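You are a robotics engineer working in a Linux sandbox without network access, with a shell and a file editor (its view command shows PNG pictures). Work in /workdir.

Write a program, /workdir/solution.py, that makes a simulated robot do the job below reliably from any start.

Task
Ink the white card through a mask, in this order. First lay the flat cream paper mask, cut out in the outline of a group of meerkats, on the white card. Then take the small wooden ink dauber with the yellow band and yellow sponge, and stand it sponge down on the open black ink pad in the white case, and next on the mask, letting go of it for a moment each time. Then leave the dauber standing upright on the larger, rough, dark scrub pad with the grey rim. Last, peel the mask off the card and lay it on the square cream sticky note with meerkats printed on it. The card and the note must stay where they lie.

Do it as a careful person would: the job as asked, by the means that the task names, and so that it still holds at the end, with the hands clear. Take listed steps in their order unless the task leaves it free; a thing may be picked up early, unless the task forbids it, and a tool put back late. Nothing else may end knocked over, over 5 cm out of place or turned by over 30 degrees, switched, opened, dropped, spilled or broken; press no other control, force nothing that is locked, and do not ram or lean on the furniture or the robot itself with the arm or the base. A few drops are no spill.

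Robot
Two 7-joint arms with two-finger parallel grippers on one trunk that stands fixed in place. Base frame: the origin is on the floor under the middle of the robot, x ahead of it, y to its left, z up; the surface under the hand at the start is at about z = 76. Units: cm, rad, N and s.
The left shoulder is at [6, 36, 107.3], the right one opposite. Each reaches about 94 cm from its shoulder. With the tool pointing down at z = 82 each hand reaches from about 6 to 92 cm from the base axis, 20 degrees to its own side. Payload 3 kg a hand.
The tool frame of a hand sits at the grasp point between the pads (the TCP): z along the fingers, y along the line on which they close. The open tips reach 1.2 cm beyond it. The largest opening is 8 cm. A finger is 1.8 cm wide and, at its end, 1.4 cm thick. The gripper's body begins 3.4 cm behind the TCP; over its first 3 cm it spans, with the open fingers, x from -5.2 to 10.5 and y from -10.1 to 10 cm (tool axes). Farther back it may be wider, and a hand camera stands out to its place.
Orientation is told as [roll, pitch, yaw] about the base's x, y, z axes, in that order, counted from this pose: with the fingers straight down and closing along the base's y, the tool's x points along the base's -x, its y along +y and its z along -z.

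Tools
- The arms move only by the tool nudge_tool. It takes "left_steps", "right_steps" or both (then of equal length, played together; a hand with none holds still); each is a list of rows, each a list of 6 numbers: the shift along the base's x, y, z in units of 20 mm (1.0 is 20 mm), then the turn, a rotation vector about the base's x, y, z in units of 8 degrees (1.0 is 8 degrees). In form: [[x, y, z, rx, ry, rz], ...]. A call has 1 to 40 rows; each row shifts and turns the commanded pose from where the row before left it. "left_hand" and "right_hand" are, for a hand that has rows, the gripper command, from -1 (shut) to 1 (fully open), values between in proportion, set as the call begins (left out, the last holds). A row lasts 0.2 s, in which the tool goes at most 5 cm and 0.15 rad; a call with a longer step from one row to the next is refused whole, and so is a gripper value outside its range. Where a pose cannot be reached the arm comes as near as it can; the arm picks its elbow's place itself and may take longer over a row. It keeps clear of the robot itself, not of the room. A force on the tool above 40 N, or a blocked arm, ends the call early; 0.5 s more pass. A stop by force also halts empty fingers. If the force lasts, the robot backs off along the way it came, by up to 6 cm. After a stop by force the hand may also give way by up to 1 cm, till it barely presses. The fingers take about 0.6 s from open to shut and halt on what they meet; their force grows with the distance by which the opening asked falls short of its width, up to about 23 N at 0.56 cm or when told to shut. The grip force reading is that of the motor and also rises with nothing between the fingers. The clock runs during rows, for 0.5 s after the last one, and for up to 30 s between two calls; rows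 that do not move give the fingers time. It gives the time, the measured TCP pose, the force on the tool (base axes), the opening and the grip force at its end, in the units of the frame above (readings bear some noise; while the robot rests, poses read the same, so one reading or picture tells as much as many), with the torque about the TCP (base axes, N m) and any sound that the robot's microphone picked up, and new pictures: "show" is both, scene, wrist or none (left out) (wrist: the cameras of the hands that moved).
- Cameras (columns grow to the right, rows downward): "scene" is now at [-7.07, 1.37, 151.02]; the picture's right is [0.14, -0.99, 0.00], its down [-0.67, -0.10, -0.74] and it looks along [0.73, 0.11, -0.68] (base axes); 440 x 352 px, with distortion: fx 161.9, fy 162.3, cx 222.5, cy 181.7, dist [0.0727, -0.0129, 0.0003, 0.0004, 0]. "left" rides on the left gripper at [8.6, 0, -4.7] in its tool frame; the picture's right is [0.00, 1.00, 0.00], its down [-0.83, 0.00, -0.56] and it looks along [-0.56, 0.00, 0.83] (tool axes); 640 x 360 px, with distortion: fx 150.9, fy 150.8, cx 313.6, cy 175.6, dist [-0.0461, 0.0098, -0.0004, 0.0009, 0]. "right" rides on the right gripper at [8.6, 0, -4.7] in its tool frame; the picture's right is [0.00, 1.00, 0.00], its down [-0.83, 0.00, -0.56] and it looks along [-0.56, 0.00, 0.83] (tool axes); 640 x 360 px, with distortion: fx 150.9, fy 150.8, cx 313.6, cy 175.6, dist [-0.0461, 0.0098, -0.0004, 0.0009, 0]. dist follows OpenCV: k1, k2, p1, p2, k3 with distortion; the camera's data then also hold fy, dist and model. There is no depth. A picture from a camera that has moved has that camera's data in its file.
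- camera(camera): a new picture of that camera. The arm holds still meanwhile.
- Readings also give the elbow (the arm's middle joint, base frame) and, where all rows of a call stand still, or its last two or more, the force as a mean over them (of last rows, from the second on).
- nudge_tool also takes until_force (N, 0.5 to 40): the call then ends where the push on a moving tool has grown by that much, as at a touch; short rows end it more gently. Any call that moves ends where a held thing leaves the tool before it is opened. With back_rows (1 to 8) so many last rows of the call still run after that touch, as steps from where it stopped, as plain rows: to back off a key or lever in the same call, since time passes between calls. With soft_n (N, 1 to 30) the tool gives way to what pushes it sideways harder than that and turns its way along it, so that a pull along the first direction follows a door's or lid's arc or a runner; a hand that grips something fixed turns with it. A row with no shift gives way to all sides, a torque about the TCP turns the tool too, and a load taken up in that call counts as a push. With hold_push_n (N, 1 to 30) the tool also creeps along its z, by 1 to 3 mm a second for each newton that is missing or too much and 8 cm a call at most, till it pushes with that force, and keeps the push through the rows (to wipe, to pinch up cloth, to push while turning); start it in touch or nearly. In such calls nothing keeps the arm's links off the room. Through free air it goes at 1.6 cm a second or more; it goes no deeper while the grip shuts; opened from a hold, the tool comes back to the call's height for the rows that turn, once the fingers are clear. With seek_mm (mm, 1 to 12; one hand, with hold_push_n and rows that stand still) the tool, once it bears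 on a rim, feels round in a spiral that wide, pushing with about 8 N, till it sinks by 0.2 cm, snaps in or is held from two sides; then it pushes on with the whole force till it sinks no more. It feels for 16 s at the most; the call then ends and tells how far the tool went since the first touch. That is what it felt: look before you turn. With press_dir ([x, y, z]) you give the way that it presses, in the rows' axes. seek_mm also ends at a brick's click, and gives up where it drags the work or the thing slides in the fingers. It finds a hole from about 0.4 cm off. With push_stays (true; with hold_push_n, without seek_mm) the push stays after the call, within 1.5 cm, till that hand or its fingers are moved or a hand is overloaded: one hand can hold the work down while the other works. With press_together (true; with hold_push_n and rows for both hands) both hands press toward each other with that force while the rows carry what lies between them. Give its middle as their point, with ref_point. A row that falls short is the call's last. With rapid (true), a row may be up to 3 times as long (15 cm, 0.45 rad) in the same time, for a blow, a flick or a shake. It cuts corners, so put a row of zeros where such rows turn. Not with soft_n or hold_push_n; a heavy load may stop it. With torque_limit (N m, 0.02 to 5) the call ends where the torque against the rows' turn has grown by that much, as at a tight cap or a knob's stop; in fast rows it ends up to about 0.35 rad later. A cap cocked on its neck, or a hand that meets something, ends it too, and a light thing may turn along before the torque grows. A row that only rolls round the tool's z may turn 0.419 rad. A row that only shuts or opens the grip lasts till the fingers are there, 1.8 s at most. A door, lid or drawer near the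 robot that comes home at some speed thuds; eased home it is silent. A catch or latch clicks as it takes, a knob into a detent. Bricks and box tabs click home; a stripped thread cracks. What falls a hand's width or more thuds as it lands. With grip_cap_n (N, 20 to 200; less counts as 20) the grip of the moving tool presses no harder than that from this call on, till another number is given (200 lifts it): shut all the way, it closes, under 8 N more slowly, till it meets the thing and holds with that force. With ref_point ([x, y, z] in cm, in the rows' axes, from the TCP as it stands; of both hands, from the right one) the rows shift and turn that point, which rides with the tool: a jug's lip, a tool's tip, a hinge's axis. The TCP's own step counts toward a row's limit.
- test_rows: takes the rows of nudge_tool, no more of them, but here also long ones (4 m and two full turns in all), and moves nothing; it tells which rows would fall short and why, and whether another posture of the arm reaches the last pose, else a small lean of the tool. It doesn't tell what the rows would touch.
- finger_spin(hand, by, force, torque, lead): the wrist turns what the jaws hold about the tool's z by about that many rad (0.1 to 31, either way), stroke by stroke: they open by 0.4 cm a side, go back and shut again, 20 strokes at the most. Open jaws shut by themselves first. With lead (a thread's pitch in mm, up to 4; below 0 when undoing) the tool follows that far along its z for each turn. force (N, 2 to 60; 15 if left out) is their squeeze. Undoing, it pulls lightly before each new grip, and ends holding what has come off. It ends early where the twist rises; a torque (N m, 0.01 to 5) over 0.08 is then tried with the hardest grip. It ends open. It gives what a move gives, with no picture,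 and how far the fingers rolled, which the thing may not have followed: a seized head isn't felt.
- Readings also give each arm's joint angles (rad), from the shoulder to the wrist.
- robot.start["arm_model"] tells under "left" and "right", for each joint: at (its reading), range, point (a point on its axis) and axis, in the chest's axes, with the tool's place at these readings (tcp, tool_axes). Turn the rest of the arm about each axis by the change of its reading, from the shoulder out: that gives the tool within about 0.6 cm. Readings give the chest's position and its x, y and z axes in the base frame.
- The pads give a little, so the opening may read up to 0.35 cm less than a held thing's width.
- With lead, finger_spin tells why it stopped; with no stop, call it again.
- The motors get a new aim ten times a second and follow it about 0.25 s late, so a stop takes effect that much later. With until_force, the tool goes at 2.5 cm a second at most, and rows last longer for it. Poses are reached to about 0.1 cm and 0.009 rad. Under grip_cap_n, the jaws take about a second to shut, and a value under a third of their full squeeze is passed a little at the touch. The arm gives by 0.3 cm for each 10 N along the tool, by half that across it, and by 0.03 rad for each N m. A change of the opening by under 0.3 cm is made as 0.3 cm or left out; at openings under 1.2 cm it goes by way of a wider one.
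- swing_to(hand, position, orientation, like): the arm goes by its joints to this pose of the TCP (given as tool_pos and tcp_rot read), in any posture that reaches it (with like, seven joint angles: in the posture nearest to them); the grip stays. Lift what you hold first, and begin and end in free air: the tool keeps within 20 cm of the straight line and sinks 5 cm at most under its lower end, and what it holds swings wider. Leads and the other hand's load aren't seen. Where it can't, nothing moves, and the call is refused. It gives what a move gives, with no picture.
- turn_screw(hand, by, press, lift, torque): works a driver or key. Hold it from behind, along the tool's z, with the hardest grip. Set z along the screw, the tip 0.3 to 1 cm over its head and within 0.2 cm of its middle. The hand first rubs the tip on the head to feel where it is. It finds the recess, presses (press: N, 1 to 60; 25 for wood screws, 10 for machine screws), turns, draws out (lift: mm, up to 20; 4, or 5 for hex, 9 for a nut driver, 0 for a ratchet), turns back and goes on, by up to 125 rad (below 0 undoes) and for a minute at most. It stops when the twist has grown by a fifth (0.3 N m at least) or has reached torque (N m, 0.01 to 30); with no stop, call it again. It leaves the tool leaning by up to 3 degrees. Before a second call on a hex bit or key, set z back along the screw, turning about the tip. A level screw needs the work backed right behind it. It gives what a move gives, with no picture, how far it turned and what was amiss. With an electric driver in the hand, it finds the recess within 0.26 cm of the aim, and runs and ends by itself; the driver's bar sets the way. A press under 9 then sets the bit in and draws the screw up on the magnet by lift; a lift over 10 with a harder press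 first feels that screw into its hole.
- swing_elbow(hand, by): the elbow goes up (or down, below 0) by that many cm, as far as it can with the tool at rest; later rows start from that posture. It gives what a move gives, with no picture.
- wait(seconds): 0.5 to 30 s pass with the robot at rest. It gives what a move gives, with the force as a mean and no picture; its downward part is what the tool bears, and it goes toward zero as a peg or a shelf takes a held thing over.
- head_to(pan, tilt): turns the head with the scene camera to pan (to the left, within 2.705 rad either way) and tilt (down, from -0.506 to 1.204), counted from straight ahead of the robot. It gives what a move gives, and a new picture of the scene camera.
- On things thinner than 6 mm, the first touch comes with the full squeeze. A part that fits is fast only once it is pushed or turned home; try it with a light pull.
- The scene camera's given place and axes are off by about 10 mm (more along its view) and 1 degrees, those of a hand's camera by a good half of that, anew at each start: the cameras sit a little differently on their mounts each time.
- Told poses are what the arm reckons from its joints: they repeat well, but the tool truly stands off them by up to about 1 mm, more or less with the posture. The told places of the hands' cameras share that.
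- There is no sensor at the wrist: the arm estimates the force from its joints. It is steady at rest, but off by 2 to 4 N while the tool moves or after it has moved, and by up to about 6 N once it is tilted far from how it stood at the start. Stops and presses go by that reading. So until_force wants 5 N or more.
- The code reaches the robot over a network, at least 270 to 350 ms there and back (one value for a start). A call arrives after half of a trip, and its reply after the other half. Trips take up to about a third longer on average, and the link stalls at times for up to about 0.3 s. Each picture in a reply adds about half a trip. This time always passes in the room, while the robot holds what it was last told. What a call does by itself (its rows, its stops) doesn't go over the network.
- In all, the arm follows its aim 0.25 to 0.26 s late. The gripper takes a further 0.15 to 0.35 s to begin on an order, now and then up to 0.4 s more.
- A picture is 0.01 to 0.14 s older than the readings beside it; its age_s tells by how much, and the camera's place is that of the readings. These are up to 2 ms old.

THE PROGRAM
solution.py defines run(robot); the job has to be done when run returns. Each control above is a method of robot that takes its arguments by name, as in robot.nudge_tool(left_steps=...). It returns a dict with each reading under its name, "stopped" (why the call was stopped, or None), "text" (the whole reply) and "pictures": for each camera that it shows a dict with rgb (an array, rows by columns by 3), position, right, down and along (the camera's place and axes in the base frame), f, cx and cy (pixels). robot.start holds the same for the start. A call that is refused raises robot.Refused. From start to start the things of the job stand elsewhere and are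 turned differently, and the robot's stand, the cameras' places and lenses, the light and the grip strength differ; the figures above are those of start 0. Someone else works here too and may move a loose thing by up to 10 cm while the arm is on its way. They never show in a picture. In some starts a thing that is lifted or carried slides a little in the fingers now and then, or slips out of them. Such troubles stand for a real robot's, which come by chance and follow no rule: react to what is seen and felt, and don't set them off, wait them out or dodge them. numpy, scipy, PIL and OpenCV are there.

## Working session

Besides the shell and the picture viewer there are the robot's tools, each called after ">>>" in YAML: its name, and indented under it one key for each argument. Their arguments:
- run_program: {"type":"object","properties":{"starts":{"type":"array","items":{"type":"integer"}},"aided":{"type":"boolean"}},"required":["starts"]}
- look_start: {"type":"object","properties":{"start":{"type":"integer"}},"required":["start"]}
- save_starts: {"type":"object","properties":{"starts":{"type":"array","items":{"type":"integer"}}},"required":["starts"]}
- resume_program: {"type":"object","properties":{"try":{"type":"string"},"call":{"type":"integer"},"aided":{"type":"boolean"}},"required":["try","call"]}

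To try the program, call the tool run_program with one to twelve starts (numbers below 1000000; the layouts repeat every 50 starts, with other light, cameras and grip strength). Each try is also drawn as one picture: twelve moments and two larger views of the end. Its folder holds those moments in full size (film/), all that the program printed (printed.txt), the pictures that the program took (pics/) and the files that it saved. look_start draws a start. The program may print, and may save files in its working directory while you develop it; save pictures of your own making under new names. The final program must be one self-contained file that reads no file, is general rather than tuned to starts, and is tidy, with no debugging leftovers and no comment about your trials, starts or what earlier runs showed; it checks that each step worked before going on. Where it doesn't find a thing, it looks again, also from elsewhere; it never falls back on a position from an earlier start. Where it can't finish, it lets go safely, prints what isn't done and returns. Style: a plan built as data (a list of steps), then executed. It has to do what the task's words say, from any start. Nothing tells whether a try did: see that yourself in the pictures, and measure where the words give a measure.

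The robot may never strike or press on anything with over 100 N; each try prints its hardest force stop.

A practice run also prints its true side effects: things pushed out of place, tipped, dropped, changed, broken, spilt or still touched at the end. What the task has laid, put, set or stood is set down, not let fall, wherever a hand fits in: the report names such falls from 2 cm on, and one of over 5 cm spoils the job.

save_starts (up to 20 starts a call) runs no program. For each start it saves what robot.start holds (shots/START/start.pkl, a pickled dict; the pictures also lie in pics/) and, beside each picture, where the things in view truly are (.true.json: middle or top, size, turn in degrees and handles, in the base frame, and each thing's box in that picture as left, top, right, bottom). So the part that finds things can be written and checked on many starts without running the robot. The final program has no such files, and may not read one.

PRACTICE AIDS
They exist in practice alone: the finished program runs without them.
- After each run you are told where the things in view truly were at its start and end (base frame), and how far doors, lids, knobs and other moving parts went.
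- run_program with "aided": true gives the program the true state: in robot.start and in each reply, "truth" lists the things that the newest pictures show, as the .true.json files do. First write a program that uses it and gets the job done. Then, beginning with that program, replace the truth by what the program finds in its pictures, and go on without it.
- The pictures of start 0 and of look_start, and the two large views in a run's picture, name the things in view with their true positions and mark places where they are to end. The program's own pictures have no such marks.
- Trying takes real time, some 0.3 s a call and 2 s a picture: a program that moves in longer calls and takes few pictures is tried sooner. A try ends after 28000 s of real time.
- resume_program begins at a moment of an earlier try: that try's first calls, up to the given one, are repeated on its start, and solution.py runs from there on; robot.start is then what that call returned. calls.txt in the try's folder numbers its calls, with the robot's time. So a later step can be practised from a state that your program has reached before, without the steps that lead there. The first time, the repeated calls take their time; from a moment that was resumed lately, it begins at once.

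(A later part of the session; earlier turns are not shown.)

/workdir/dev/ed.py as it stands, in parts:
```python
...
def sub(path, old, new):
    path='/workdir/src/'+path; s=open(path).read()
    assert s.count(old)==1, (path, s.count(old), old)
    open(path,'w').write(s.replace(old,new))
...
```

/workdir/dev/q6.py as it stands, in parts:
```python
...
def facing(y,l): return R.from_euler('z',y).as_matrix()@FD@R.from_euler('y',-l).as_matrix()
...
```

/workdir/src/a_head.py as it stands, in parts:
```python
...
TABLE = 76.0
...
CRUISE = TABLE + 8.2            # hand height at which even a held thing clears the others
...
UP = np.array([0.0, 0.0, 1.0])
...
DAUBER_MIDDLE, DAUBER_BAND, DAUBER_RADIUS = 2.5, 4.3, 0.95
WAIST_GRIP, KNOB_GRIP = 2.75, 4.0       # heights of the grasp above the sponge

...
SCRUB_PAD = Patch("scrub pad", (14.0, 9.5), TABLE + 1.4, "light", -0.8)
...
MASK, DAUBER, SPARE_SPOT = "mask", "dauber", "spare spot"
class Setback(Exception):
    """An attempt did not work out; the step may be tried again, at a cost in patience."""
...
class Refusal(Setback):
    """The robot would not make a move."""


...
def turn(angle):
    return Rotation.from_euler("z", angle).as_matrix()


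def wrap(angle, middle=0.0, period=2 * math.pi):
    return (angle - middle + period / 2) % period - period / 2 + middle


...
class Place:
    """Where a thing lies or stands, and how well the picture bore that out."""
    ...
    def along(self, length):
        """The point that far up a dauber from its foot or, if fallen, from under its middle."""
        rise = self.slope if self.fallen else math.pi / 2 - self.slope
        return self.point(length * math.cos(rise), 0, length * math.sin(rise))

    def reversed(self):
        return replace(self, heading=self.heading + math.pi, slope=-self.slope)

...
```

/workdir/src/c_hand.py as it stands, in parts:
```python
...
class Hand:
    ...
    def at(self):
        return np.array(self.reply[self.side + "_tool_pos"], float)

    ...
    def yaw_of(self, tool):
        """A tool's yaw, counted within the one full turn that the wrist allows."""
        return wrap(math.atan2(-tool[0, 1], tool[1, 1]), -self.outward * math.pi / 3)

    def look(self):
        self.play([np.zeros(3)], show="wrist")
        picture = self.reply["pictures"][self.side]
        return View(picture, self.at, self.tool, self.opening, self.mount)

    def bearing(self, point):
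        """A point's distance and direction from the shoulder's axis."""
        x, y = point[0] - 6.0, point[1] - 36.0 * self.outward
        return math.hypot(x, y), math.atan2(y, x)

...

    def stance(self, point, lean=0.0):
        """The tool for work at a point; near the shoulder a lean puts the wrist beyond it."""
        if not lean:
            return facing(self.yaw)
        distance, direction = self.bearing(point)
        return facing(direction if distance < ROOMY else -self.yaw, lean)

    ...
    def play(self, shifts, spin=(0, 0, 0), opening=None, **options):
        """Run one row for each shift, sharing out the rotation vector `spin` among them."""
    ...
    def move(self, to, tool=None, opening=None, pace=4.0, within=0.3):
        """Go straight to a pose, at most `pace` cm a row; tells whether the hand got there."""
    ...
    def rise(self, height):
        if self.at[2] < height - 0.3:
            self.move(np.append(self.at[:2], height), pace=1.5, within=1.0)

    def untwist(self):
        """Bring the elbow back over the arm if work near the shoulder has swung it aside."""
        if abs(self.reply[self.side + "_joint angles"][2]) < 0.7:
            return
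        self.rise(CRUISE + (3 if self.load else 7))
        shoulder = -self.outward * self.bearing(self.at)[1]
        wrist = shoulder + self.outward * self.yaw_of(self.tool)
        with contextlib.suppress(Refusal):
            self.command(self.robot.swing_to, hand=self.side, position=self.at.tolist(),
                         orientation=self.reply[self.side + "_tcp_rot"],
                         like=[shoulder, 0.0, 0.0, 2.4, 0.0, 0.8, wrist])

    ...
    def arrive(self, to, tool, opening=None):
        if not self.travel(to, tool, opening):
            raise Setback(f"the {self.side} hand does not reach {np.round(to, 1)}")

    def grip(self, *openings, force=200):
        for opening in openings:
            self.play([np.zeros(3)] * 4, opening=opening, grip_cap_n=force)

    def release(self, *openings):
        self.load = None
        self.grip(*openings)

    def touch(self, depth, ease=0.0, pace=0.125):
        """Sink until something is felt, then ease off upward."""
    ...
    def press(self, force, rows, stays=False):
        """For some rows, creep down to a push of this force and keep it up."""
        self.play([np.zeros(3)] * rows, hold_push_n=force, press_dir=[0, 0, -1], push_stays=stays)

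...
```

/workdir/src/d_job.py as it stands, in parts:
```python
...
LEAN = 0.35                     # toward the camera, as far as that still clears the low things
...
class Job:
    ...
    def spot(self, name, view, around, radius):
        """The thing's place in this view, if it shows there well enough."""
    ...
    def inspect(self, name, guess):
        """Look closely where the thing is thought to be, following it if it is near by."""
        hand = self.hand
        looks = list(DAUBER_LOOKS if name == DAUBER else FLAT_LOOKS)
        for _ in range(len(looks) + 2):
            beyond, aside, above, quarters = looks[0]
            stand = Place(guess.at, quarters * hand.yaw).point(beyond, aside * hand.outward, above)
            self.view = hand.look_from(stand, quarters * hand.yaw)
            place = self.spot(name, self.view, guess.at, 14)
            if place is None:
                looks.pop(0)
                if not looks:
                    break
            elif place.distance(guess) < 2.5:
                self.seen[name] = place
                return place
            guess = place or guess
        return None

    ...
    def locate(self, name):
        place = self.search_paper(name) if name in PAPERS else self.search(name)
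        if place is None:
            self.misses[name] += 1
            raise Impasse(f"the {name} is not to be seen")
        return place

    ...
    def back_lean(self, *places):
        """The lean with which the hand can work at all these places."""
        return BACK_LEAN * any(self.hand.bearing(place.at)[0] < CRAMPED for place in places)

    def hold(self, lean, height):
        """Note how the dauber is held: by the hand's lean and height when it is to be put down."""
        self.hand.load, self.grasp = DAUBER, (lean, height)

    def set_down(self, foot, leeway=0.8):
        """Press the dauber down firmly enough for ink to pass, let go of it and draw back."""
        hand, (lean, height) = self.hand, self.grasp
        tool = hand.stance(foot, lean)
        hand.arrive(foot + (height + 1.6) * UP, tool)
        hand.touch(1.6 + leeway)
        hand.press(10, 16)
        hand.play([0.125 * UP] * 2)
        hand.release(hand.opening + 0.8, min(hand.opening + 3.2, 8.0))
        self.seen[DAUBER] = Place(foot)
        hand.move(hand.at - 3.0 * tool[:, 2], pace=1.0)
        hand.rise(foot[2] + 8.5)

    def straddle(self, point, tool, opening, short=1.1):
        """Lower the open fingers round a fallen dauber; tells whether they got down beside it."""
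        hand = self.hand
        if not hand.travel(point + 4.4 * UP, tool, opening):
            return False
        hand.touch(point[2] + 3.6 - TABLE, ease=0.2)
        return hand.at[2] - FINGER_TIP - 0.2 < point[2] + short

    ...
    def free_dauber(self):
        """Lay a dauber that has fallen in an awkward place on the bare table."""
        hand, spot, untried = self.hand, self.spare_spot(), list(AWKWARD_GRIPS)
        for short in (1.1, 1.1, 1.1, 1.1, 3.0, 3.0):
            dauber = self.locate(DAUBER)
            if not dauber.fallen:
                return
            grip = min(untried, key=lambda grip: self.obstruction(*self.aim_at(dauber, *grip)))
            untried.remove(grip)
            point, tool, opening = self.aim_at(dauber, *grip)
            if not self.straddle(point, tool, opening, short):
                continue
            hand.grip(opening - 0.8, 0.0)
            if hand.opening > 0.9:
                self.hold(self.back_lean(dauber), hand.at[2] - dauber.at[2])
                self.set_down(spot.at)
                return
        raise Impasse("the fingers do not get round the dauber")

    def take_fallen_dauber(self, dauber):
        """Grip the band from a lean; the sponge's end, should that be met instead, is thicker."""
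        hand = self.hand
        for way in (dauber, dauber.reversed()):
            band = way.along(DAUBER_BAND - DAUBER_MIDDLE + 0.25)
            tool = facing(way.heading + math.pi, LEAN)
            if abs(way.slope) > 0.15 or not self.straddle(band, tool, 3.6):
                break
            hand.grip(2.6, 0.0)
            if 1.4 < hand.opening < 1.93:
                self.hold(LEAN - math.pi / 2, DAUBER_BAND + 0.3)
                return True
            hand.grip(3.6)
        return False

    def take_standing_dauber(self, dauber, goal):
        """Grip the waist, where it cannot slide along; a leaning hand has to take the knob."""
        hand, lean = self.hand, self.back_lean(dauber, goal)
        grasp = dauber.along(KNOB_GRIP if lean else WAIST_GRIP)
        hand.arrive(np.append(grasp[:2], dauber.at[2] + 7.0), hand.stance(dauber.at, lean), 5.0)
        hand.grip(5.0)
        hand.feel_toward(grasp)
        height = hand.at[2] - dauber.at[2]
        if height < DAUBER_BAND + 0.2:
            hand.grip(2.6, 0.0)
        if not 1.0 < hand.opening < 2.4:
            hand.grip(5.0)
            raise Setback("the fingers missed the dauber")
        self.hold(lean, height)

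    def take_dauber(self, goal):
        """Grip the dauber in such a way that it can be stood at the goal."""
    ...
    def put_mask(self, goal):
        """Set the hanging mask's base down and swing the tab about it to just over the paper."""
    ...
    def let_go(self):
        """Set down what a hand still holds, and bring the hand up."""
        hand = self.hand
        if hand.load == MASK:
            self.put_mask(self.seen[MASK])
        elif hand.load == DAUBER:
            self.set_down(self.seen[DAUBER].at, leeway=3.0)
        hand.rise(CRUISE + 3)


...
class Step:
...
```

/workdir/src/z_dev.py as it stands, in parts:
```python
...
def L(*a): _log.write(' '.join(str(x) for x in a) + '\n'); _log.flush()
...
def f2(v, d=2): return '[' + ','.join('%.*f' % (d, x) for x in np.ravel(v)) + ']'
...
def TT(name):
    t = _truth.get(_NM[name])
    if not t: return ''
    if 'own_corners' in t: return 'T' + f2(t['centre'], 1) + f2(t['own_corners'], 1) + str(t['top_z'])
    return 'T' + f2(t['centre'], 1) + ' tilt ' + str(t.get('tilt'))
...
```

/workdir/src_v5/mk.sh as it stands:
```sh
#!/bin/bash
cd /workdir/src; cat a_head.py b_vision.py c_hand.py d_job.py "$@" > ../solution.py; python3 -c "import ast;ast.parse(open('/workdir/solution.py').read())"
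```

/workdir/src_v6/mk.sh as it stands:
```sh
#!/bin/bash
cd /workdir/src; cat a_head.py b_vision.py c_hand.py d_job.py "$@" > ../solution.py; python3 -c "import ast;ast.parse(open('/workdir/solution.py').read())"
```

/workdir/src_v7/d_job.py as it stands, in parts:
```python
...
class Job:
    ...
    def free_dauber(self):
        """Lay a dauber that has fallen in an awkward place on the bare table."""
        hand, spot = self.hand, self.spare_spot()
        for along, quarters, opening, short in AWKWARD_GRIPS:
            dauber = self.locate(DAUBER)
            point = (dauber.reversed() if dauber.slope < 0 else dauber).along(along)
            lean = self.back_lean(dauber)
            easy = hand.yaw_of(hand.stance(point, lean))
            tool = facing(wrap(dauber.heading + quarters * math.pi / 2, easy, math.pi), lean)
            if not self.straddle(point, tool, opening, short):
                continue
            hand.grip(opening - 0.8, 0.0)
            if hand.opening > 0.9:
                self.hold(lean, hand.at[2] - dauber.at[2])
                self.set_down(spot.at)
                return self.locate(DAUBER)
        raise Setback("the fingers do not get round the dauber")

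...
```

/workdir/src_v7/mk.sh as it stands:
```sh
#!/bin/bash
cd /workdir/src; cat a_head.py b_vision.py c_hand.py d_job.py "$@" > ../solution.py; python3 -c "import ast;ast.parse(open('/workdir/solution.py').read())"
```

>>> resume_program:
  try: "088_start108"
  call: 28
  aided: true

```text
start 108: the program ran to its end; ended at 64 s after 12 calls; force stops 0; side effects: yellow dauber is still touched; picture: runs/090_start108/film.png
truly, at the start (base frame, cm): flat meerkat mask middle [41.4, 0.0, 76.0], its own corners [[40.0, 3.4, 76.0], [40.0, -3.4, 76.0], [43.9, -1.2, 76.0], [44.1, -0.1, 76.0]], 100% lying open; white stamped card middle [55.9, 5.5, 76.3], its own corners [[50.8, 11.9, 76.3], [50.8, -0.8, 76.3], [61.0, -0.8, 76.3], [61.0, 11.9, 76.3]], 100% lying open; yellow ink dauber middle [31.1, -10.2, 78.5], turned -77.0 degrees; black ink pad middle [69.3, -16.2, 77.7], turned -84.0 degrees; stamp scrub pad middle [39.8, 38.3, 76.7], turned 17.0 degrees; stamped sticky note middle [53.8, -9.3, 76.5], its own corners [[50.0, -5.5, 76.3], [50.0, -13.1, 76.3], [57.6, -13.1, 76.8], [57.5, -5.5, 76.8]], 100% lying open; ink pad lid middle [69.3, -16.2, 76.7], turned -84.0 degrees; lid of the red ink pad middle [64.7, -45.0, 77.7], turned to -0.0 degrees (shut 0.0, open 170.0); red ink pad middle [65.0, -45.0, 76.7], turned -90.0 degrees; meerkat stamp middle [69.1, 9.4, 78.3], turned -87.0 degrees; cream card middle [51.5, -46.0, 76.0], its own corners [[47.5, -41.0, 76.0], [48.1, -51.4, 76.0], [55.5, -51.1, 76.0], [54.9, -40.6, 76.0]], 100% lying open; blue cap middle [71.0, 43.0, 77.6], turned -90.0 degrees; blue ink cube middle [71.0, 43.0, 76.8], turned -90.0 degrees; large acrylic block middle [69.8, 8.9, 77.1], turned -86.0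 degrees; grid paper pad middle [61.7, -2.1, 76.1], turned -90.0 degrees; wooden sun stamp middle [82.5, -42.0, 77.2], turned -86.0 degrees
truly, at the end (base frame, cm): flat meerkat mask middle [41.4, 0.0, 76.0], its own corners [[40.0, 3.4, 76.0], [40.0, -3.4, 76.0], [43.9, -1.2, 76.0], [44.1, -0.1, 76.0]], 100% lying open; white stamped card middle [55.9, 5.5, 76.3], its own corners [[50.8, 11.9, 76.3], [50.8, -0.8, 76.3], [61.0, -0.8, 76.3], [61.0, 11.9, 76.3]], 100% lying open; black ink pad middle [69.3, -16.2, 77.7], turned -84.0 degrees; stamp scrub pad middle [39.8, 38.3, 76.7], turned 17.0 degrees; stamped sticky note middle [53.8, -9.3, 76.5], its own corners [[50.0, -5.5, 76.3], [50.0, -13.1, 76.3], [57.6, -13.1, 76.8], [57.5, -5.5, 76.8]], 100% lying open; cream card middle [51.5, -46.0, 76.0], its own corners [[47.5, -41.0, 76.0], [48.1, -51.4, 76.0], [55.5, -51.1, 76.0], [54.9, -40.6, 76.0]], 100% lying open; lid of the red ink pad middle [64.7, -45.0, 77.7], turned to -0.0 degrees (shut 0.0, open 170.0); red ink pad middle [65.0, -45.0, 76.7], turned -90.0 degrees; blue card middle [51.0, -60.0, 76.0], its own corners [[47.7, -54.5, 76.0], [46.9, -65.0, 76.0], [54.3, -65.5, 76.0], [55.0, -55.0, 76.0]], 100% lying open; meerkat stamp middle [69.1, 9.4, 78.3], turned -87.0 degrees; grid paper pad middle [61.7, -2.1, 76.1], turned -90.0 degrees; large acrylic block middle [69.8, 8.9, 77.1], turned -86.0 degrees; lid of the blue ink pad middle [64.7, -60.0, 77.7], turned to -0.0 degrees (shut 0.0, open 170.0); blue ink pad middle [65.0, -60.0, 76.7], turned -90.0 degrees; blue cap middle [71.0, 43.0, 77.6], turned -90.0 degrees; blue ink cube middle [71.0, 43.0, 76.8], turned -90.0 degrees
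truly, parts that move: lid of the red ink pad turns from 0 (shut) to 170 (open) degrees: -0 at the start, -0 to -0 on the way, -0 at the end; lid of the blue ink pad turns from 0 (shut) to 170 (open) degrees: -0 at the start, -0 to -0 on the way, -0 at the end
  at [38. 23. 87.] [-1.2 -0.4  1.4  2.8 -1.8 -0.3  2.1] 1.26
out [0.0, -0.349, -0.052] REF [38. 23. 87.] it found no way there; nothing
out [0.0, -0.349, -0.052] REF [46. 20. 87.] it found no way there; nothing
out [0.0, -0.349, -0.052] REF [46. 20. 95.] it found no way there; nothing
out [0.0, -0.349, -0.052] REF [ 54.  17. 101.] it found no way there; nothing
out [0, 0, -0.051999999999999824] REF [38. 23. 87.] it found no way there; nothing
out [0, 0, -0.051999999999999824] REF [46. 20. 87.] it found no way there; nothing
out [0, 0, -0.051999999999999824] REF [46. 20. 95.] it found no way there; nothing
out [0, 0, -0.051999999999999824] REF [ 54.  17. 101.] it found no way there; nothing
out [0, 0, -1.57] REF [38. 23. 87.] it found no way there; nothing
out [0, 0, -1.57] REF [46. 20. 87.] it found no way there; nothing
out [0, 0, -1.57] REF [46. 20. 95.] it found no way there; nothing
out [0, 0, -1.57] REF [ 54.  17. 101.] it found no way there; nothing
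```

```bash
cd /workdir; cat > /tmp/e.py <<'EOF'
exec(open('/workdir/dev/ed.py').read())
sub(a, '''    """The robot would not make a move."""''', '''    """The robot would not, or could not, make a move."""''')
sub(c, '''            raise Setback(f"the {self.side} hand does not reach''', '''            raise Refusal(f"the {self.side} hand does not reach''')
sub(c, '''        """Bring the elbow back over the arm if work near the shoulder has swung it aside."""
        if abs(self.reply[self.side + "_joint angles"][2]) < 0.7:
            return
''', '''        """Go back to the plain posture if work near the shoulder has twisted elbow or wrist."""
        joints = np.abs(self.reply[self.side + "_joint angles"])
        if joints[2] < 0.7 and joints[4] < 2.0:
            return
''')
sub(c, '''    def stance(self, point, lean=0.0):''', '''    def may_lean(self, place):
        """Whether the hand can lean along a place's heading without its wrist flipping over."""
        distance, direction = self.bearing(place.at)
        return -math.cos(place.heading - direction) < (distance - 32) / 20

    def stance(self, point, lean=0.0):''')
sub(d, '''    def set_down(self, foot, leeway=0.8):
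        """Press the dauber down firmly enough for ink to pass, let go of it and draw back."""
        hand, (lean, height) = self.hand, self.grasp
        tool = hand.stance(foot, lean)
        hand.arrive(foot + (height + 1.6) * UP, tool)
        hand.touch(1.6 + leeway)
        hand.press(10, 16)
        hand.play([0.125 * UP] * 2)
        hand.release(hand.opening + 0.8, min(hand.opening + 3.2, 8.0))
        self.seen[DAUBER] = Place(foot)
        hand.move(hand.at - 3.0 * tool[:, 2], pace=1.0)
        hand.rise(foot[2] + 8.5)
''', '''    def set_down(self, foot, leeway=0.8, turned=0.0):
        """Press the dauber down firmly enough for ink to pass, and let go of it."""
        hand, (lean, height) = self.hand, self.grasp
        hand.arrive(foot + (height + 1.6) * UP, turn(turned) @ hand.stance(foot, lean))
        hand.touch(1.6 + leeway)
        hand.press(10, 16)
        self.leave_dauber(foot)

    def leave_dauber(self, foot):
        hand = self.hand
        hand.play([0.125 * UP] * 2)
        hand.release(hand.opening + 0.8, min(hand.opening + 3.2, 8.0))
        self.seen[DAUBER] = Place(foot)
        hand.move(hand.at - 3.0 * hand.tool[:, 2], pace=1.0)
        hand.rise(foot[2] + 8.5)
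''')
sub(d, '''        """Lay a dauber that has fallen in an awkward place on the bare table."""''',
 '''        """Lay a dauber that has fallen awkwardly on the bare table, pointing a handy way."""''')
sub(d, '''                self.hold(self.back_lean(dauber), hand.at[2] - dauber.at[2])
                self.set_down(spot.at)
                return
''', '''                lean = self.back_lean(dauber)
                self.hold(lean, hand.at[2] - dauber.at[2])
                swing = hand.yaw_of(hand.stance(spot.at, lean)) - hand.yaw_of(tool)
                handy = hand.may_lean(Place(spot.at, dauber.heading + swing))
                self.set_down(spot.at, turned=0.0 if handy else math.pi)
                return
''')
sub(d, '''        hand = self.hand
        for way in (dauber, dauber.reversed()):
            band = way.along(DAUBER_BAND - DAUBER_MIDDLE + 0.25)
            tool = facing(way.heading + math.pi, LEAN)
            if abs(way.slope) > 0.15 or not self.straddle(band, tool, 3.6):
                break
''', '''        hand = self.hand
        if abs(dauber.slope) > 0.15 or not hand.may_lean(dauber):
            return False
        for way in (dauber, dauber.reversed()):
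            band = way.along(DAUBER_BAND - DAUBER_MIDDLE + 0.25)
            if not self.straddle(band, facing(way.heading + math.pi, LEAN), 3.6):
                break
''')
sub(d, '''        """Set down what a hand still holds, and bring the hand up."""
        hand = self.hand
        if hand.load == MASK:
            self.put_mask(self.seen[MASK])
        elif hand.load == DAUBER:
            self.set_down(self.seen[DAUBER].at, leeway=3.0)
        hand.rise(CRUISE + 3)
''', '''        """Put back what the hand still holds, or else put it straight down; then raise the hand."""
        hand = self.hand
        if hand.load == MASK:
            self.put_mask(self.seen[MASK])
        elif hand.load == DAUBER:
            try:
                self.set_down(self.seen[DAUBER].at, leeway=3.0)
            except Refusal:
                hand.touch(hand.at[2] - TABLE)
                self.leave_dauber(np.append(hand.at[:2], TABLE))
        hand.rise(CRUISE + 3)
''')
EOF
python3 /tmp/e.py; cd src; awk 'length>100' [a-d]*.py
cat > y_tw.py <<'EOF'

def _lay(job, x, y, heading):
    """Lay the dauber at x,y with the given heading."""
    hand = job.hand
    if MASK not in job.seen: job.locate(MASK)
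    dauber = job.locate(DAUBER)
    if not dauber.fallen:
        p = np.array([46., 18, TABLE])
        job.take_dauber(Place(p))
        hand.arrive(p + 3.5 * UP, facing(hand.yaw, -0.7)); hand.release(4.0); hand.rise(CRUISE + 2)
        job.seen[DAUBER] = Place(p); dauber = job.locate(DAUBER)
    yaw = wrap(dauber.heading, hand.yaw, math.pi)
    job.straddle(dauber.at, facing(yaw), 3.2); hand.grip(0.0); hand.load = DAUBER; job.grasp = (0, 1.6)
    p = np.array([x, y, TABLE])
    hand.arrive(p + 1.9 * UP, facing(yaw + math.radians(heading) - dauber.heading))
    hand.release(2.0, 3.0); hand.rise(CRUISE + 2)
    job.seen[DAUBER] = Place(p)
    job.hand.look(); L('DROPPED', f2(p), heading, TT('dauber'))
PLAN = []
for _c in ((39.8, 22.7, 177), (36, 20, 130), (44, 20, 215), (36, 16, 75), (48, 22, 160), (33, 14, 200)):
    PLAN += [Step('drop', 'left', _lay, _c, 3), Step('recover', 'left', Job.stand_dauber, (SCRUB_PAD.name,), 8)]
EOF
./mk.sh z_dev.py y_tw.py
```

```text
(no output)
```

>>> run_program:
  starts: [108,58]
  aided: true

```text
start 108: the program ran to its end; ended at 1164 s after 582 calls; force stops 1, the hardest at 40 N; side effects: yellow dauber is still touched; picture: runs/091_start108/film.png
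truly, at the start (base frame, cm): flat meerkat mask middle [41.4, 0.0, 76.0], its own corners [[40.0, 3.4, 76.0], [40.0, -3.4, 76.0], [43.9, -1.2, 76.0], [44.1, -0.1, 76.0]], 100% lying open; white stamped card middle [55.9, 5.5, 76.3], its own corners [[50.8, 11.9, 76.3], [50.8, -0.8, 76.3], [61.0, -0.8, 76.3], [61.0, 11.9, 76.3]], 100% lying open; yellow ink dauber middle [31.1, -10.2, 78.5], turned -77.0 degrees; black ink pad middle [69.3, -16.2, 77.7], turned -84.0 degrees; stamp scrub pad middle [39.8, 38.3, 76.7], turned 17.0 degrees; stamped sticky note middle [53.8, -9.3, 76.5], its own corners [[50.0, -5.5, 76.3], [50.0, -13.1, 76.3], [57.6, -13.1, 76.8], [57.5, -5.5, 76.8]], 100% lying open; ink pad lid middle [69.3, -16.2, 76.7], turned -84.0 degrees; lid of the red ink pad middle [64.7, -45.0, 77.7], turned to -0.0 degrees (shut 0.0, open 170.0); red ink pad middle [65.0, -45.0, 76.7], turned -90.0 degrees; meerkat stamp middle [69.1, 9.4, 78.3], turned -87.0 degrees; cream card middle [51.5, -46.0, 76.0], its own corners [[47.5, -41.0, 76.0], [48.1, -51.4, 76.0], [55.5, -51.1, 76.0], [54.9, -40.6, 76.0]], 100% lying open; blue cap middle [71.0, 43.0, 77.6], turned -90.0 degrees; blue ink cube middle [71.0, 43.0, 76.8], turned -90.0 degrees; large acrylic block middle [69.8, 8.9, 77.1], turned -86.0 degrees; grid paper pad middle [61.7, -2.1, 76.1], turned -90.0 degrees; wooden sun stamp middle [82.5, -42.0, 77.2], turned -86.0 degrees
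truly, at the end (base frame, cm): flat meerkat mask middle [41.4, 0.0, 76.0], its own corners [[40.0, 3.4, 76.0], [40.0, -3.4, 76.0], [43.9, -1.2, 76.0], [44.1, -0.1, 76.0]], 100% lying open; white stamped card middle [55.9, 5.5, 76.3], its own corners [[50.8, 11.9, 76.3], [50.8, -0.8, 76.3], [61.0, -0.8, 76.3], [61.0, 11.9, 76.3]], 100% lying open; yellow ink dauber middle [41.9, 38.0, 99.7], turned 81.0 degrees; black ink pad middle [69.3, -16.2, 77.7], turned -84.0 degrees; stamp scrub pad middle [39.8, 38.3, 76.7], turned 17.0 degrees; stamped sticky note middle [53.8, -9.3, 76.5], its own corners [[50.0, -5.5, 76.3], [50.0, -13.1, 76.3], [57.6, -13.1, 76.8], [57.5, -5.5, 76.8]], 100% lying open; cream card middle [51.5, -46.0, 76.0], its own corners [[47.5, -41.0, 76.0], [48.1, -51.4, 76.0], [55.5, -51.1, 76.0], [54.9, -40.6, 76.0]], 100% lying open; lid of the red ink pad middle [64.7, -45.0, 77.7], turned to -0.0 degrees (shut 0.0, open 170.0); red ink pad middle [65.0, -45.0, 76.7], turned -90.0 degrees; blue card middle [51.0, -60.0, 76.0], its own corners [[47.7, -54.5, 76.0], [46.9, -65.0, 76.0], [54.3, -65.5, 76.0], [55.0, -55.0, 76.0]], 100% lying open; blue cap middle [71.0, 43.0, 77.6], turned -90.0 degrees; red cap middle [69.0, 50.0, 77.6], turned -90.0 degrees; blue ink cube middle [71.0, 43.0, 76.8], turned -90.0 degrees; red ink cube middle [69.0, 50.0, 76.8], turned -90.0 degrees; lid of the blue ink pad middle [64.7, -60.0, 77.7], turned to -0.0 degrees (shut 0.0, open 170.0); blue ink pad middle [65.0, -60.0, 76.7], turned -90.0 degrees
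truly, parts that move: lid of the red ink pad turns from 0 (shut) to 170 (open) degrees: -0 at the start, -0 to -0 on the way, -0 at the end; lid of the blue ink pad turns from 0 (shut) to 170 (open) degrees: -0 at the start, -0 to -0 on the way, -0 at the end
recover: the dauber slipped out of the fingers
recover: the dauber slipped out of the fingers
recover: the dauber slipped out of the fingers
drop: the dauber slipped out of the fingers
recover: the dauber slipped out of the fingers
drop: the left hand was stopped in row 1 (left hand): the force on the tool passed its limit at 40 N (the readings are from after the stop); the commanded pose is now the measured one
drop: the dauber is not to be seen
Not done: drop; recover

start 58: the program ran to its end; ended at 1547 s after 752 calls; force stops 0; side effects: none; picture: runs/091_start58/film.png
truly, at the start (base frame, cm): flat meerkat mask middle [41.4, 0.0, 76.0], its own corners [[40.0, 3.4, 76.0], [40.0, -3.4, 76.0], [43.9, -1.2, 76.0], [44.1, -0.1, 76.0]], 100% lying open; white stamped card middle [55.9, 5.6, 76.3], its own corners [[50.8, 11.9, 76.3], [50.8, -0.8, 76.3], [61.0, -0.8, 76.3], [61.0, 11.9, 76.3]], 100% lying open; yellow ink dauber middle [31.1, -10.2, 78.5], turned -76.0 degrees; black ink pad middle [69.3, -16.2, 77.7], turned -84.0 degrees; stamp scrub pad middle [39.8, 38.3, 76.7], turned 17.0 degrees; stamped sticky note middle [53.8, -9.3, 76.5], its own corners [[50.0, -5.5, 76.3], [50.0, -13.1, 76.3], [57.6, -13.0, 76.8], [57.5, -5.4, 76.8]], 100% lying open; ink pad lid middle [69.3, -16.2, 76.7], turned -84.0 degrees; grid paper pad middle [61.7, -2.1, 76.1], turned -90.0 degrees; meerkat stamp middle [69.1, 9.4, 78.3], turned -87.0 degrees; large acrylic block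 middle [69.8, 8.9, 77.1], turned -86.0 degrees; blue cap middle [71.0, 43.0, 77.6], turned -90.0 degrees; blue ink cube middle [71.0, 43.0, 76.8], turned -90.0 degrees; red cap middle [69.0, 50.0, 77.6], turned -90.0 degrees; lid of the red ink pad middle [64.7, -45.0, 77.7], turned to -0.0 degrees (shut 0.0, open 170.0); red ink cube middle [69.0, 50.0, 76.8], turned -90.0 degrees; red ink pad middle [65.0, -45.0, 76.7], turned -90.0 degrees
truly, at the end (base frame, cm): flat meerkat mask middle [41.4, 0.0, 76.0], its own corners [[40.0, 3.4, 76.0], [40.0, -3.4, 76.0], [43.9, -1.2, 76.0], [44.1, -0.1, 76.0]], 100% lying open; white stamped card middle [55.9, 5.6, 76.3], its own corners [[50.8, 11.9, 76.3], [50.8, -0.8, 76.3], [61.0, -0.8, 76.3], [61.0, 11.9, 76.3]], 100% lying open; yellow ink dauber middle [39.1, 38.5, 79.9], turned -17.0 degrees; black ink pad middle [69.3, -16.2, 77.7], turned -84.0 degrees; stamp scrub pad middle [39.8, 38.3, 76.7], turned 17.0 degrees; stamped sticky note middle [53.8, -9.3, 76.5], its own corners [[50.0, -5.5, 76.3], [50.1, -13.1, 76.3], [57.6, -13.0, 76.8], [57.5, -5.5, 76.8]], 100% lying open; cream card middle [51.5, -46.0, 76.0], its own corners [[47.5, -41.0, 76.0], [48.1, -51.4, 76.0], [55.5, -51.0, 76.0], [54.9, -40.6, 76.0]], 100% lying open; lid of the red ink pad middle [64.7, -45.0, 77.7], turned to -0.0 degrees (shut 0.0, open 170.0); red ink pad middle [65.0, -45.0, 76.7], turned -90.0 degrees; blue card middle [51.0, -60.0, 76.0], its own corners [[47.7, -54.5, 76.0], [46.9, -65.0, 76.0], [54.3, -65.5, 76.0], [55.1, -55.0, 76.0]], 100% lying open; blue cap middle [71.0, 43.0, 77.6], turned -90.0 degrees; red cap middle [69.0, 50.0, 77.6], turned -90.0 degrees; blue ink cube middle [71.0, 43.0, 76.8], turned -90.0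 degrees; red ink cube middle [69.0, 50.0, 76.8], turned -90.0 degrees; lid of the blue ink pad middle [64.7, -60.0, 77.7], turned to -0.0 degrees (shut 0.0, open 170.0); blue ink pad middle [65.0, -60.0, 76.7], turned -90.0 degrees
truly, parts that move: lid of the red ink pad turns from 0 (shut) to 170 (open) degrees: -0 at the start, -0 to -0 on the way, -0 at the end; lid of the blue ink pad turns from 0 (shut) to 170 (open) degrees: -0 at the start, -0 to -0 on the way, -0 at the end
recover: the dauber slipped out of the fingers
recover: the dauber slipped out of the fingers
recover: the dauber slipped out of the fingers
recover: the dauber slipped out of the fingers
recover: the dauber slipped out of the fingers
recover: the dauber slipped out of the fingers
recover: the dauber slipped out of the fingers
recover: the dauber slipped out of the fingers
recover: the dauber slipped out of the fingers
```

```bash
cd /workdir; for r in 091_start108 091_start58; do echo "## $r"; grep -E '^(!!|==|DROPPED)|straddle|gripped' runs/$r/log.txt | cut -c1-95 | tr '\n' '|' | sed 's/|== /\n== /g' | cut -c1-420; done; n=$(grep -n 'limit at 40' runs/091_start108/log.txt | head -1 | cut -d: -f1); sed -n "$((n-16)),$((n+5))p" runs/091_start108/log.txt | cut -c1-150
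```

```text
## 091_start108
== 0 drop|#28 gripped w1.29|#39 straddle True 1.68|DROPPED [39.80,22.70,76.00] 177 T[39.6,22.7,77.0] tilt 92
== 47 recover|#69 straddle True 1.43|!! recover: the dauber slipped out of the fingers|#90 straddle True 1.44|!! recover: the dauber slipped out of the fingers|#112 straddle True 1.43|#130 straddle True 1.63|#132 gripped w1.68
== 151 drop|#165 gripped w1.29|#177 straddle True 1.69|DROPPED [36.00,20.00,76.00] 130 T[36.0,20.2,77.0] tilt 92
== 186 recover|#203 straddle True 1.41|!! recover: the dauber slipped out of the fingers|#222 gripped w1.29
== 240 drop|#250 gripped w1.29|#261 straddle True 1.72|DROPPED [44.00,20.00,76.00] 215 T[43.8,19.9,77.0] tilt 92
== 269 recover|#292 straddle True 1.40|#310 straddle True 1.64|#312 gripped w1.68|!! REFUSED swing_to it found no way there; nothing moved|!! REFUSED swing_to it found no way there; nothing moved
== 336 drop|#351 gripped w1.29|#363 straddle True 1.68|!! drop: the dauber slipped out of the fingers|#375 straddle True 1.41|DROPPED [36.00,16.00,76.00] 75 T[36.1,16.4,77.0] tilt 92
== 383 recover|#398 straddle True 1.40|!! recover: the dauber slipped out of the fingers|#410 straddle True 1.72|#412 gripped w1.68
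== 430 drop|#445 gripped w1.29|#457 straddle True 1.68|DROPPED [48.00,22.00,76.00] 160 T[47.9,22.3,77.0] tilt 92
== 465 recover|#482 straddle True 1.41|#499 straddle True 1.61|#501 gripped w1.68
== 523 drop|!! drop: the left hand was stopped in row 1 (left hand): the force on the tool passed its limit|!! drop: the dauber is not to be seen|!! Not done: drop; recover|
## 091_start58
== 0 drop|#28 gripped w1.29|#39 straddle True 1.67|DROPPED [39.80,22.70,76.00] 177 T[39.8,22.4,77.0] tilt 92
== 47 recover|#69 straddle True 1.39|#86 straddle True 1.60|#88 gripped w1.67|!! recover: the dauber slipped out of the fingers|#106 straddle True 1.63|#108 gripped w1.67|!! REFUSED swing_to it found no way there; nothing moved|!! REFUSED swing_to it found no way there; nothing moved
== 135 drop|#150 gripped w1.29|#162 straddle True 1.66|DROPPED [36.00,20.00,76.00] 130 T[36.0,20.0,77.0] tilt 92
== 172 recover|#190 straddle True 1.36|#210 straddle True 1.62|#212 gripped w1.67
== 234 drop|#249 gripped w1.29|#261 straddle True 1.68|DROPPED [44.00,20.00,76.00] 215 T[43.9,20.0,77.0] tilt 92
== 269 recover|#292 straddle True 1.39|#310 straddle True 1.64|#312 gripped w1.67|!! REFUSED swing_to it found no way there; nothing moved|!! REFUSED swing_to it found no way there; nothing moved
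== 336 drop|#351 gripped w1.29|#363 straddle True 1.37|DROPPED [36.00,16.00,76.00] 75 T[36.1,16.4,77.0] tilt 92
== 372 recover|#388 straddle True 1.44|!! recover: the dauber slipped out of the fingers|#406 straddle True 1.39|!! recover: the dauber slipped out of the fingers|#426 straddle True 1.98|#428 gripped w1.63|!! recover: the dauber slipped out of the fingers|#448 straddle True 1.59|#450 gripped w1.67|!! recover: the dauber slipped out of the fingers|#462 straddle True 1.87|#464 gripped w1.63
== 488 drop|#503 gripped w1.33|#515 straddle True 1.67|DROPPED [48.00,22.00,76.00] 160 T[48.0,22.1,77.0] tilt 92
== 523 recover|#544 straddle True 1.39|#561 straddle True 1.60|#563 gripped w1.67
== 585 drop|#600 gripped w1.29|#614 straddle True 1.69|DROPPED [33.00,14.00,76.00] 200 T[32.7,14.0,77.0] tilt 92
== 622 recover|#638 straddle True 1.38|!! recover: the dauber slipped out of the fingers|#660 straddle True 1.43|!! recover: the dauber slipped out of the fingers|#679 straddle True 1.66|#681 gripped w1.67|!! recover: the dauber slipped out of the fingers|#697 straddle True 1.63|#699 gripped w1.67|!! recover: the dauber slipped out of the fingers|#715 straddle True 1.64|#717 gripped w1.67|!! REFUSED swing_to it found
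== 523 drop
  .524 t1062 l2 [40.00,35.43,87.16] [0.002,-0.003,-1.573] F[1,-1,-1] w4.90 g0 q[-0.4,-0.2,0.4,2.9,0.2,0.4,-1.7] e[8,33,140]  
  .525 t1064 l2 [40.90,38.43,85.90] [-0.003,0.004,-1.573] F[0,-2,2] w4.90 g0 q[-0.4,-0.1,0.4,2.9,0.1,0.4,-1.7] e[11,35,139]  
  .526 t1065 l2 [39.36,38.39,85.91] [-0.003,0.004,-1.573] F[3,-1,1] w4.90 g0 q[-0.4,-0.2,0.4,2.9,0.2,0.4,-1.8] e[10,34,140]  
  .527 t1066 l1 [39.36,38.39,85.91] [-0.003,0.004,-1.573] F[3,-1,1] w4.90 g0 q[-0.4,-0.2,0.4,2.9,0.2,0.4,-1.8] e[10,34,140]  
#527 spot dauber [39.33,38.33,77.40] 0.0 s0.96 T[39.2,38.3,79.9] tilt 0
  .528 t1068 l2 [40.85,38.50,85.92] [-0.005,0.004,-1.571] F[-1,-1,1] w4.90 g0 q[-0.4,-0.1,0.4,2.9,0.1,0.4,-1.7] e[11,35,140]  
  .529 t1069 l2 [39.35,38.37,85.88] [0.009,-0.003,-1.564] F[1,-1,0] w4.90 g0 q[-0.5,-0.2,0.5,2.9,0.2,0.3,-1.8] e[10,34,140]  
  .530 t1070 l1 [39.37,38.30,85.91] [0.007,-0.005,-1.565] F[1,0,0] w4.90 g0 q[-0.5,-0.2,0.5,2.9,0.2,0.4,-1.8] e[10,34,140]  
#530 spot dauber [39.31,38.33,77.40] 0.0 s0.96 T[39.2,38.3,79.9] tilt 0
  .531 t1072 l2 [40.92,38.39,85.92] [0.005,-0.005,-1.567] F[0,0,1] w4.90 g0 q[-0.5,-0.1,0.5,2.9,0.2,0.4,-1.8] e[11,34,140]  
  .532 t1073 l2 [40.91,38.40,84.43] [0.002,0.002,-1.573] F[1,1,3] w4.90 g0 q[-0.5,-0.1,0.5,2.9,0.1,0.3,-1.7] e[13,36,139]  
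  .533 t1074 l2 [39.26,38.40,84.32] [0.003,0.000,-1.573] F[2,0,1] w4.90 g0 q[-0.5,-0.1,0.5,2.9,0.1,0.3,-1.7] e[12,35,139]  
  .534 t1076 l4 [39.28,38.41,84.31] [0.002,0.002,-1.573] F[2,0,1] w4.90 g0 q[-0.5,-0.1,0.5,2.9,0.1,0.3,-1.7] e[12,35,139]  
  .535 t1078 l10 [39.27,38.29,80.09] [0.002,0.002,-1.573] F[1,-0,3] w4.90 g0 q[-0.5,0.1,0.3,2.9,-0.3,0.1,-1.4] e[17,39,138]  
  .536 t1080 l4 [39.27,38.31,80.08] [-0.005,-0.002,-1.573] F[-1,-0,2] w2.59 g0 q[-0.5,0.1,0.4,2.9,-0.3,0.1,-1.4] e[17,39,138]  
  .537 t1082 l4 [39.25,38.29,80.19] [-0.007,-0.002,-1.572] F[-0,-0,3] w1.26 g31 q[-0.5,0.1,0.4,2.9,-0.3,0.1,-1.5] e[17,39,138] STOP stopped in row 1 (
!! drop: the left hand was stopped in row 1 (left hand): the force on the tool passed its limit at 40 N (the readings are from after the stop); the co
  .538 t1084 l5 [39.27,38.26,87.15] [-0.007,-0.002,-1.572] F[1,1,-0] w1.29 g31 q[-0.5,-0.2,0.5,2.9,0.2,0.4,-1.8] e[8,33,140]  
  .539 t1085 l2 [40.92,38.44,87.14] [-0.007,-0.002,-1.572] F[-1,0,-0] w1.29 g31 q[-0.5,-0.2,0.5,2.9,0.2,0.4,-1.8] e[10,34,140]  
  .540 t1086 l2 [40.92,38.43,85.95] [0.002,0.000,-1.573] F[-0,1,1] w1.29 g31 q[-0.5,-0.1,0.5,2.9,0.2,0.4,-1.7] e[11,34,140]  
  .541 t1088 l2 [39.31,38.30,85.92] [-0.003,0.000,-1.572] F[2,-1,1] w1.29 g31 q[-0.5,-0.2,0.5,2.9,0.2,0.4,-1.8] e[10,34,140]  
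```

```bash
cd /workdir; grep -h '^G 2.75' runs/083*/log.txt | cut -c1-60 | head -8; cat > /tmp/e.py <<'EOF'
exec(open('/workdir/dev/ed.py').read())
sub(a, "WAIST_GRIP, KNOB_GRIP = 2.75, 4.0 ", "WAIST_GRIP, KNOB_GRIP = 2.95, 4.0 ")
sub(c, '''    def release(self, *openings):''', '''    def clasp(self, opening):
        """Shut by way of an opening; should the fingers wedge, the arm gives way and they go on."""
        self.grip(opening)
        try:
            self.grip(0.0)
        except Setback:
            self.grip(0.0)

    def release(self, *openings):''')
sub(d, "hand.grip(opening - 0.8, 0.0)", "hand.clasp(opening - 0.8)")
sub(d, '''                break
            hand.grip(2.6, 0.0)''', '''                break
            hand.clasp(2.6)''')
sub(d, '''DAUBER_BAND + 0.2:
            hand.grip(2.6, 0.0)''', '''DAUBER_BAND + 0.2:
            hand.clasp(2.6)''')
EOF
python3 /tmp/e.py; cd src; awk 'length>100' [a-d]*.py; ./mk.sh z_dev.py
```

```text
G 2.75 [-0.0,0.2,-0.3] t0 w1.28 c0.0 m0.0 | [-0.0,0.2,-0.3] 
G 2.75 [-0.1,0.0,-0.3] t0 w1.28 c0.0 m0.0 | [-0.1,0.0,-0.3] 
G 2.75 [-0.1,0.1,-0.2] t0 w1.28 c0.0 m0.0 | [-0.1,0.0,-0.3] 
G 2.75 [-0.0,0.1,-0.3] t1 w1.28 c0.0 m0.0 | [-0.0,0.0,-0.2] 
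G 2.75 [-0.1,-0.0,-0.3] t0 w1.28 c0.0 m0.0 | [-0.1,-0.0,-0.3
G 2.75 [-0.0,0.1,-0.3] t0 w1.25 c0.0 m0.0 | [-0.1,0.1,-0.2] 
G 2.75 [-0.1,0.1,-0.3] t0 w1.28 c0.0 m0.0 | [-0.0,0.1,-0.3] 
```

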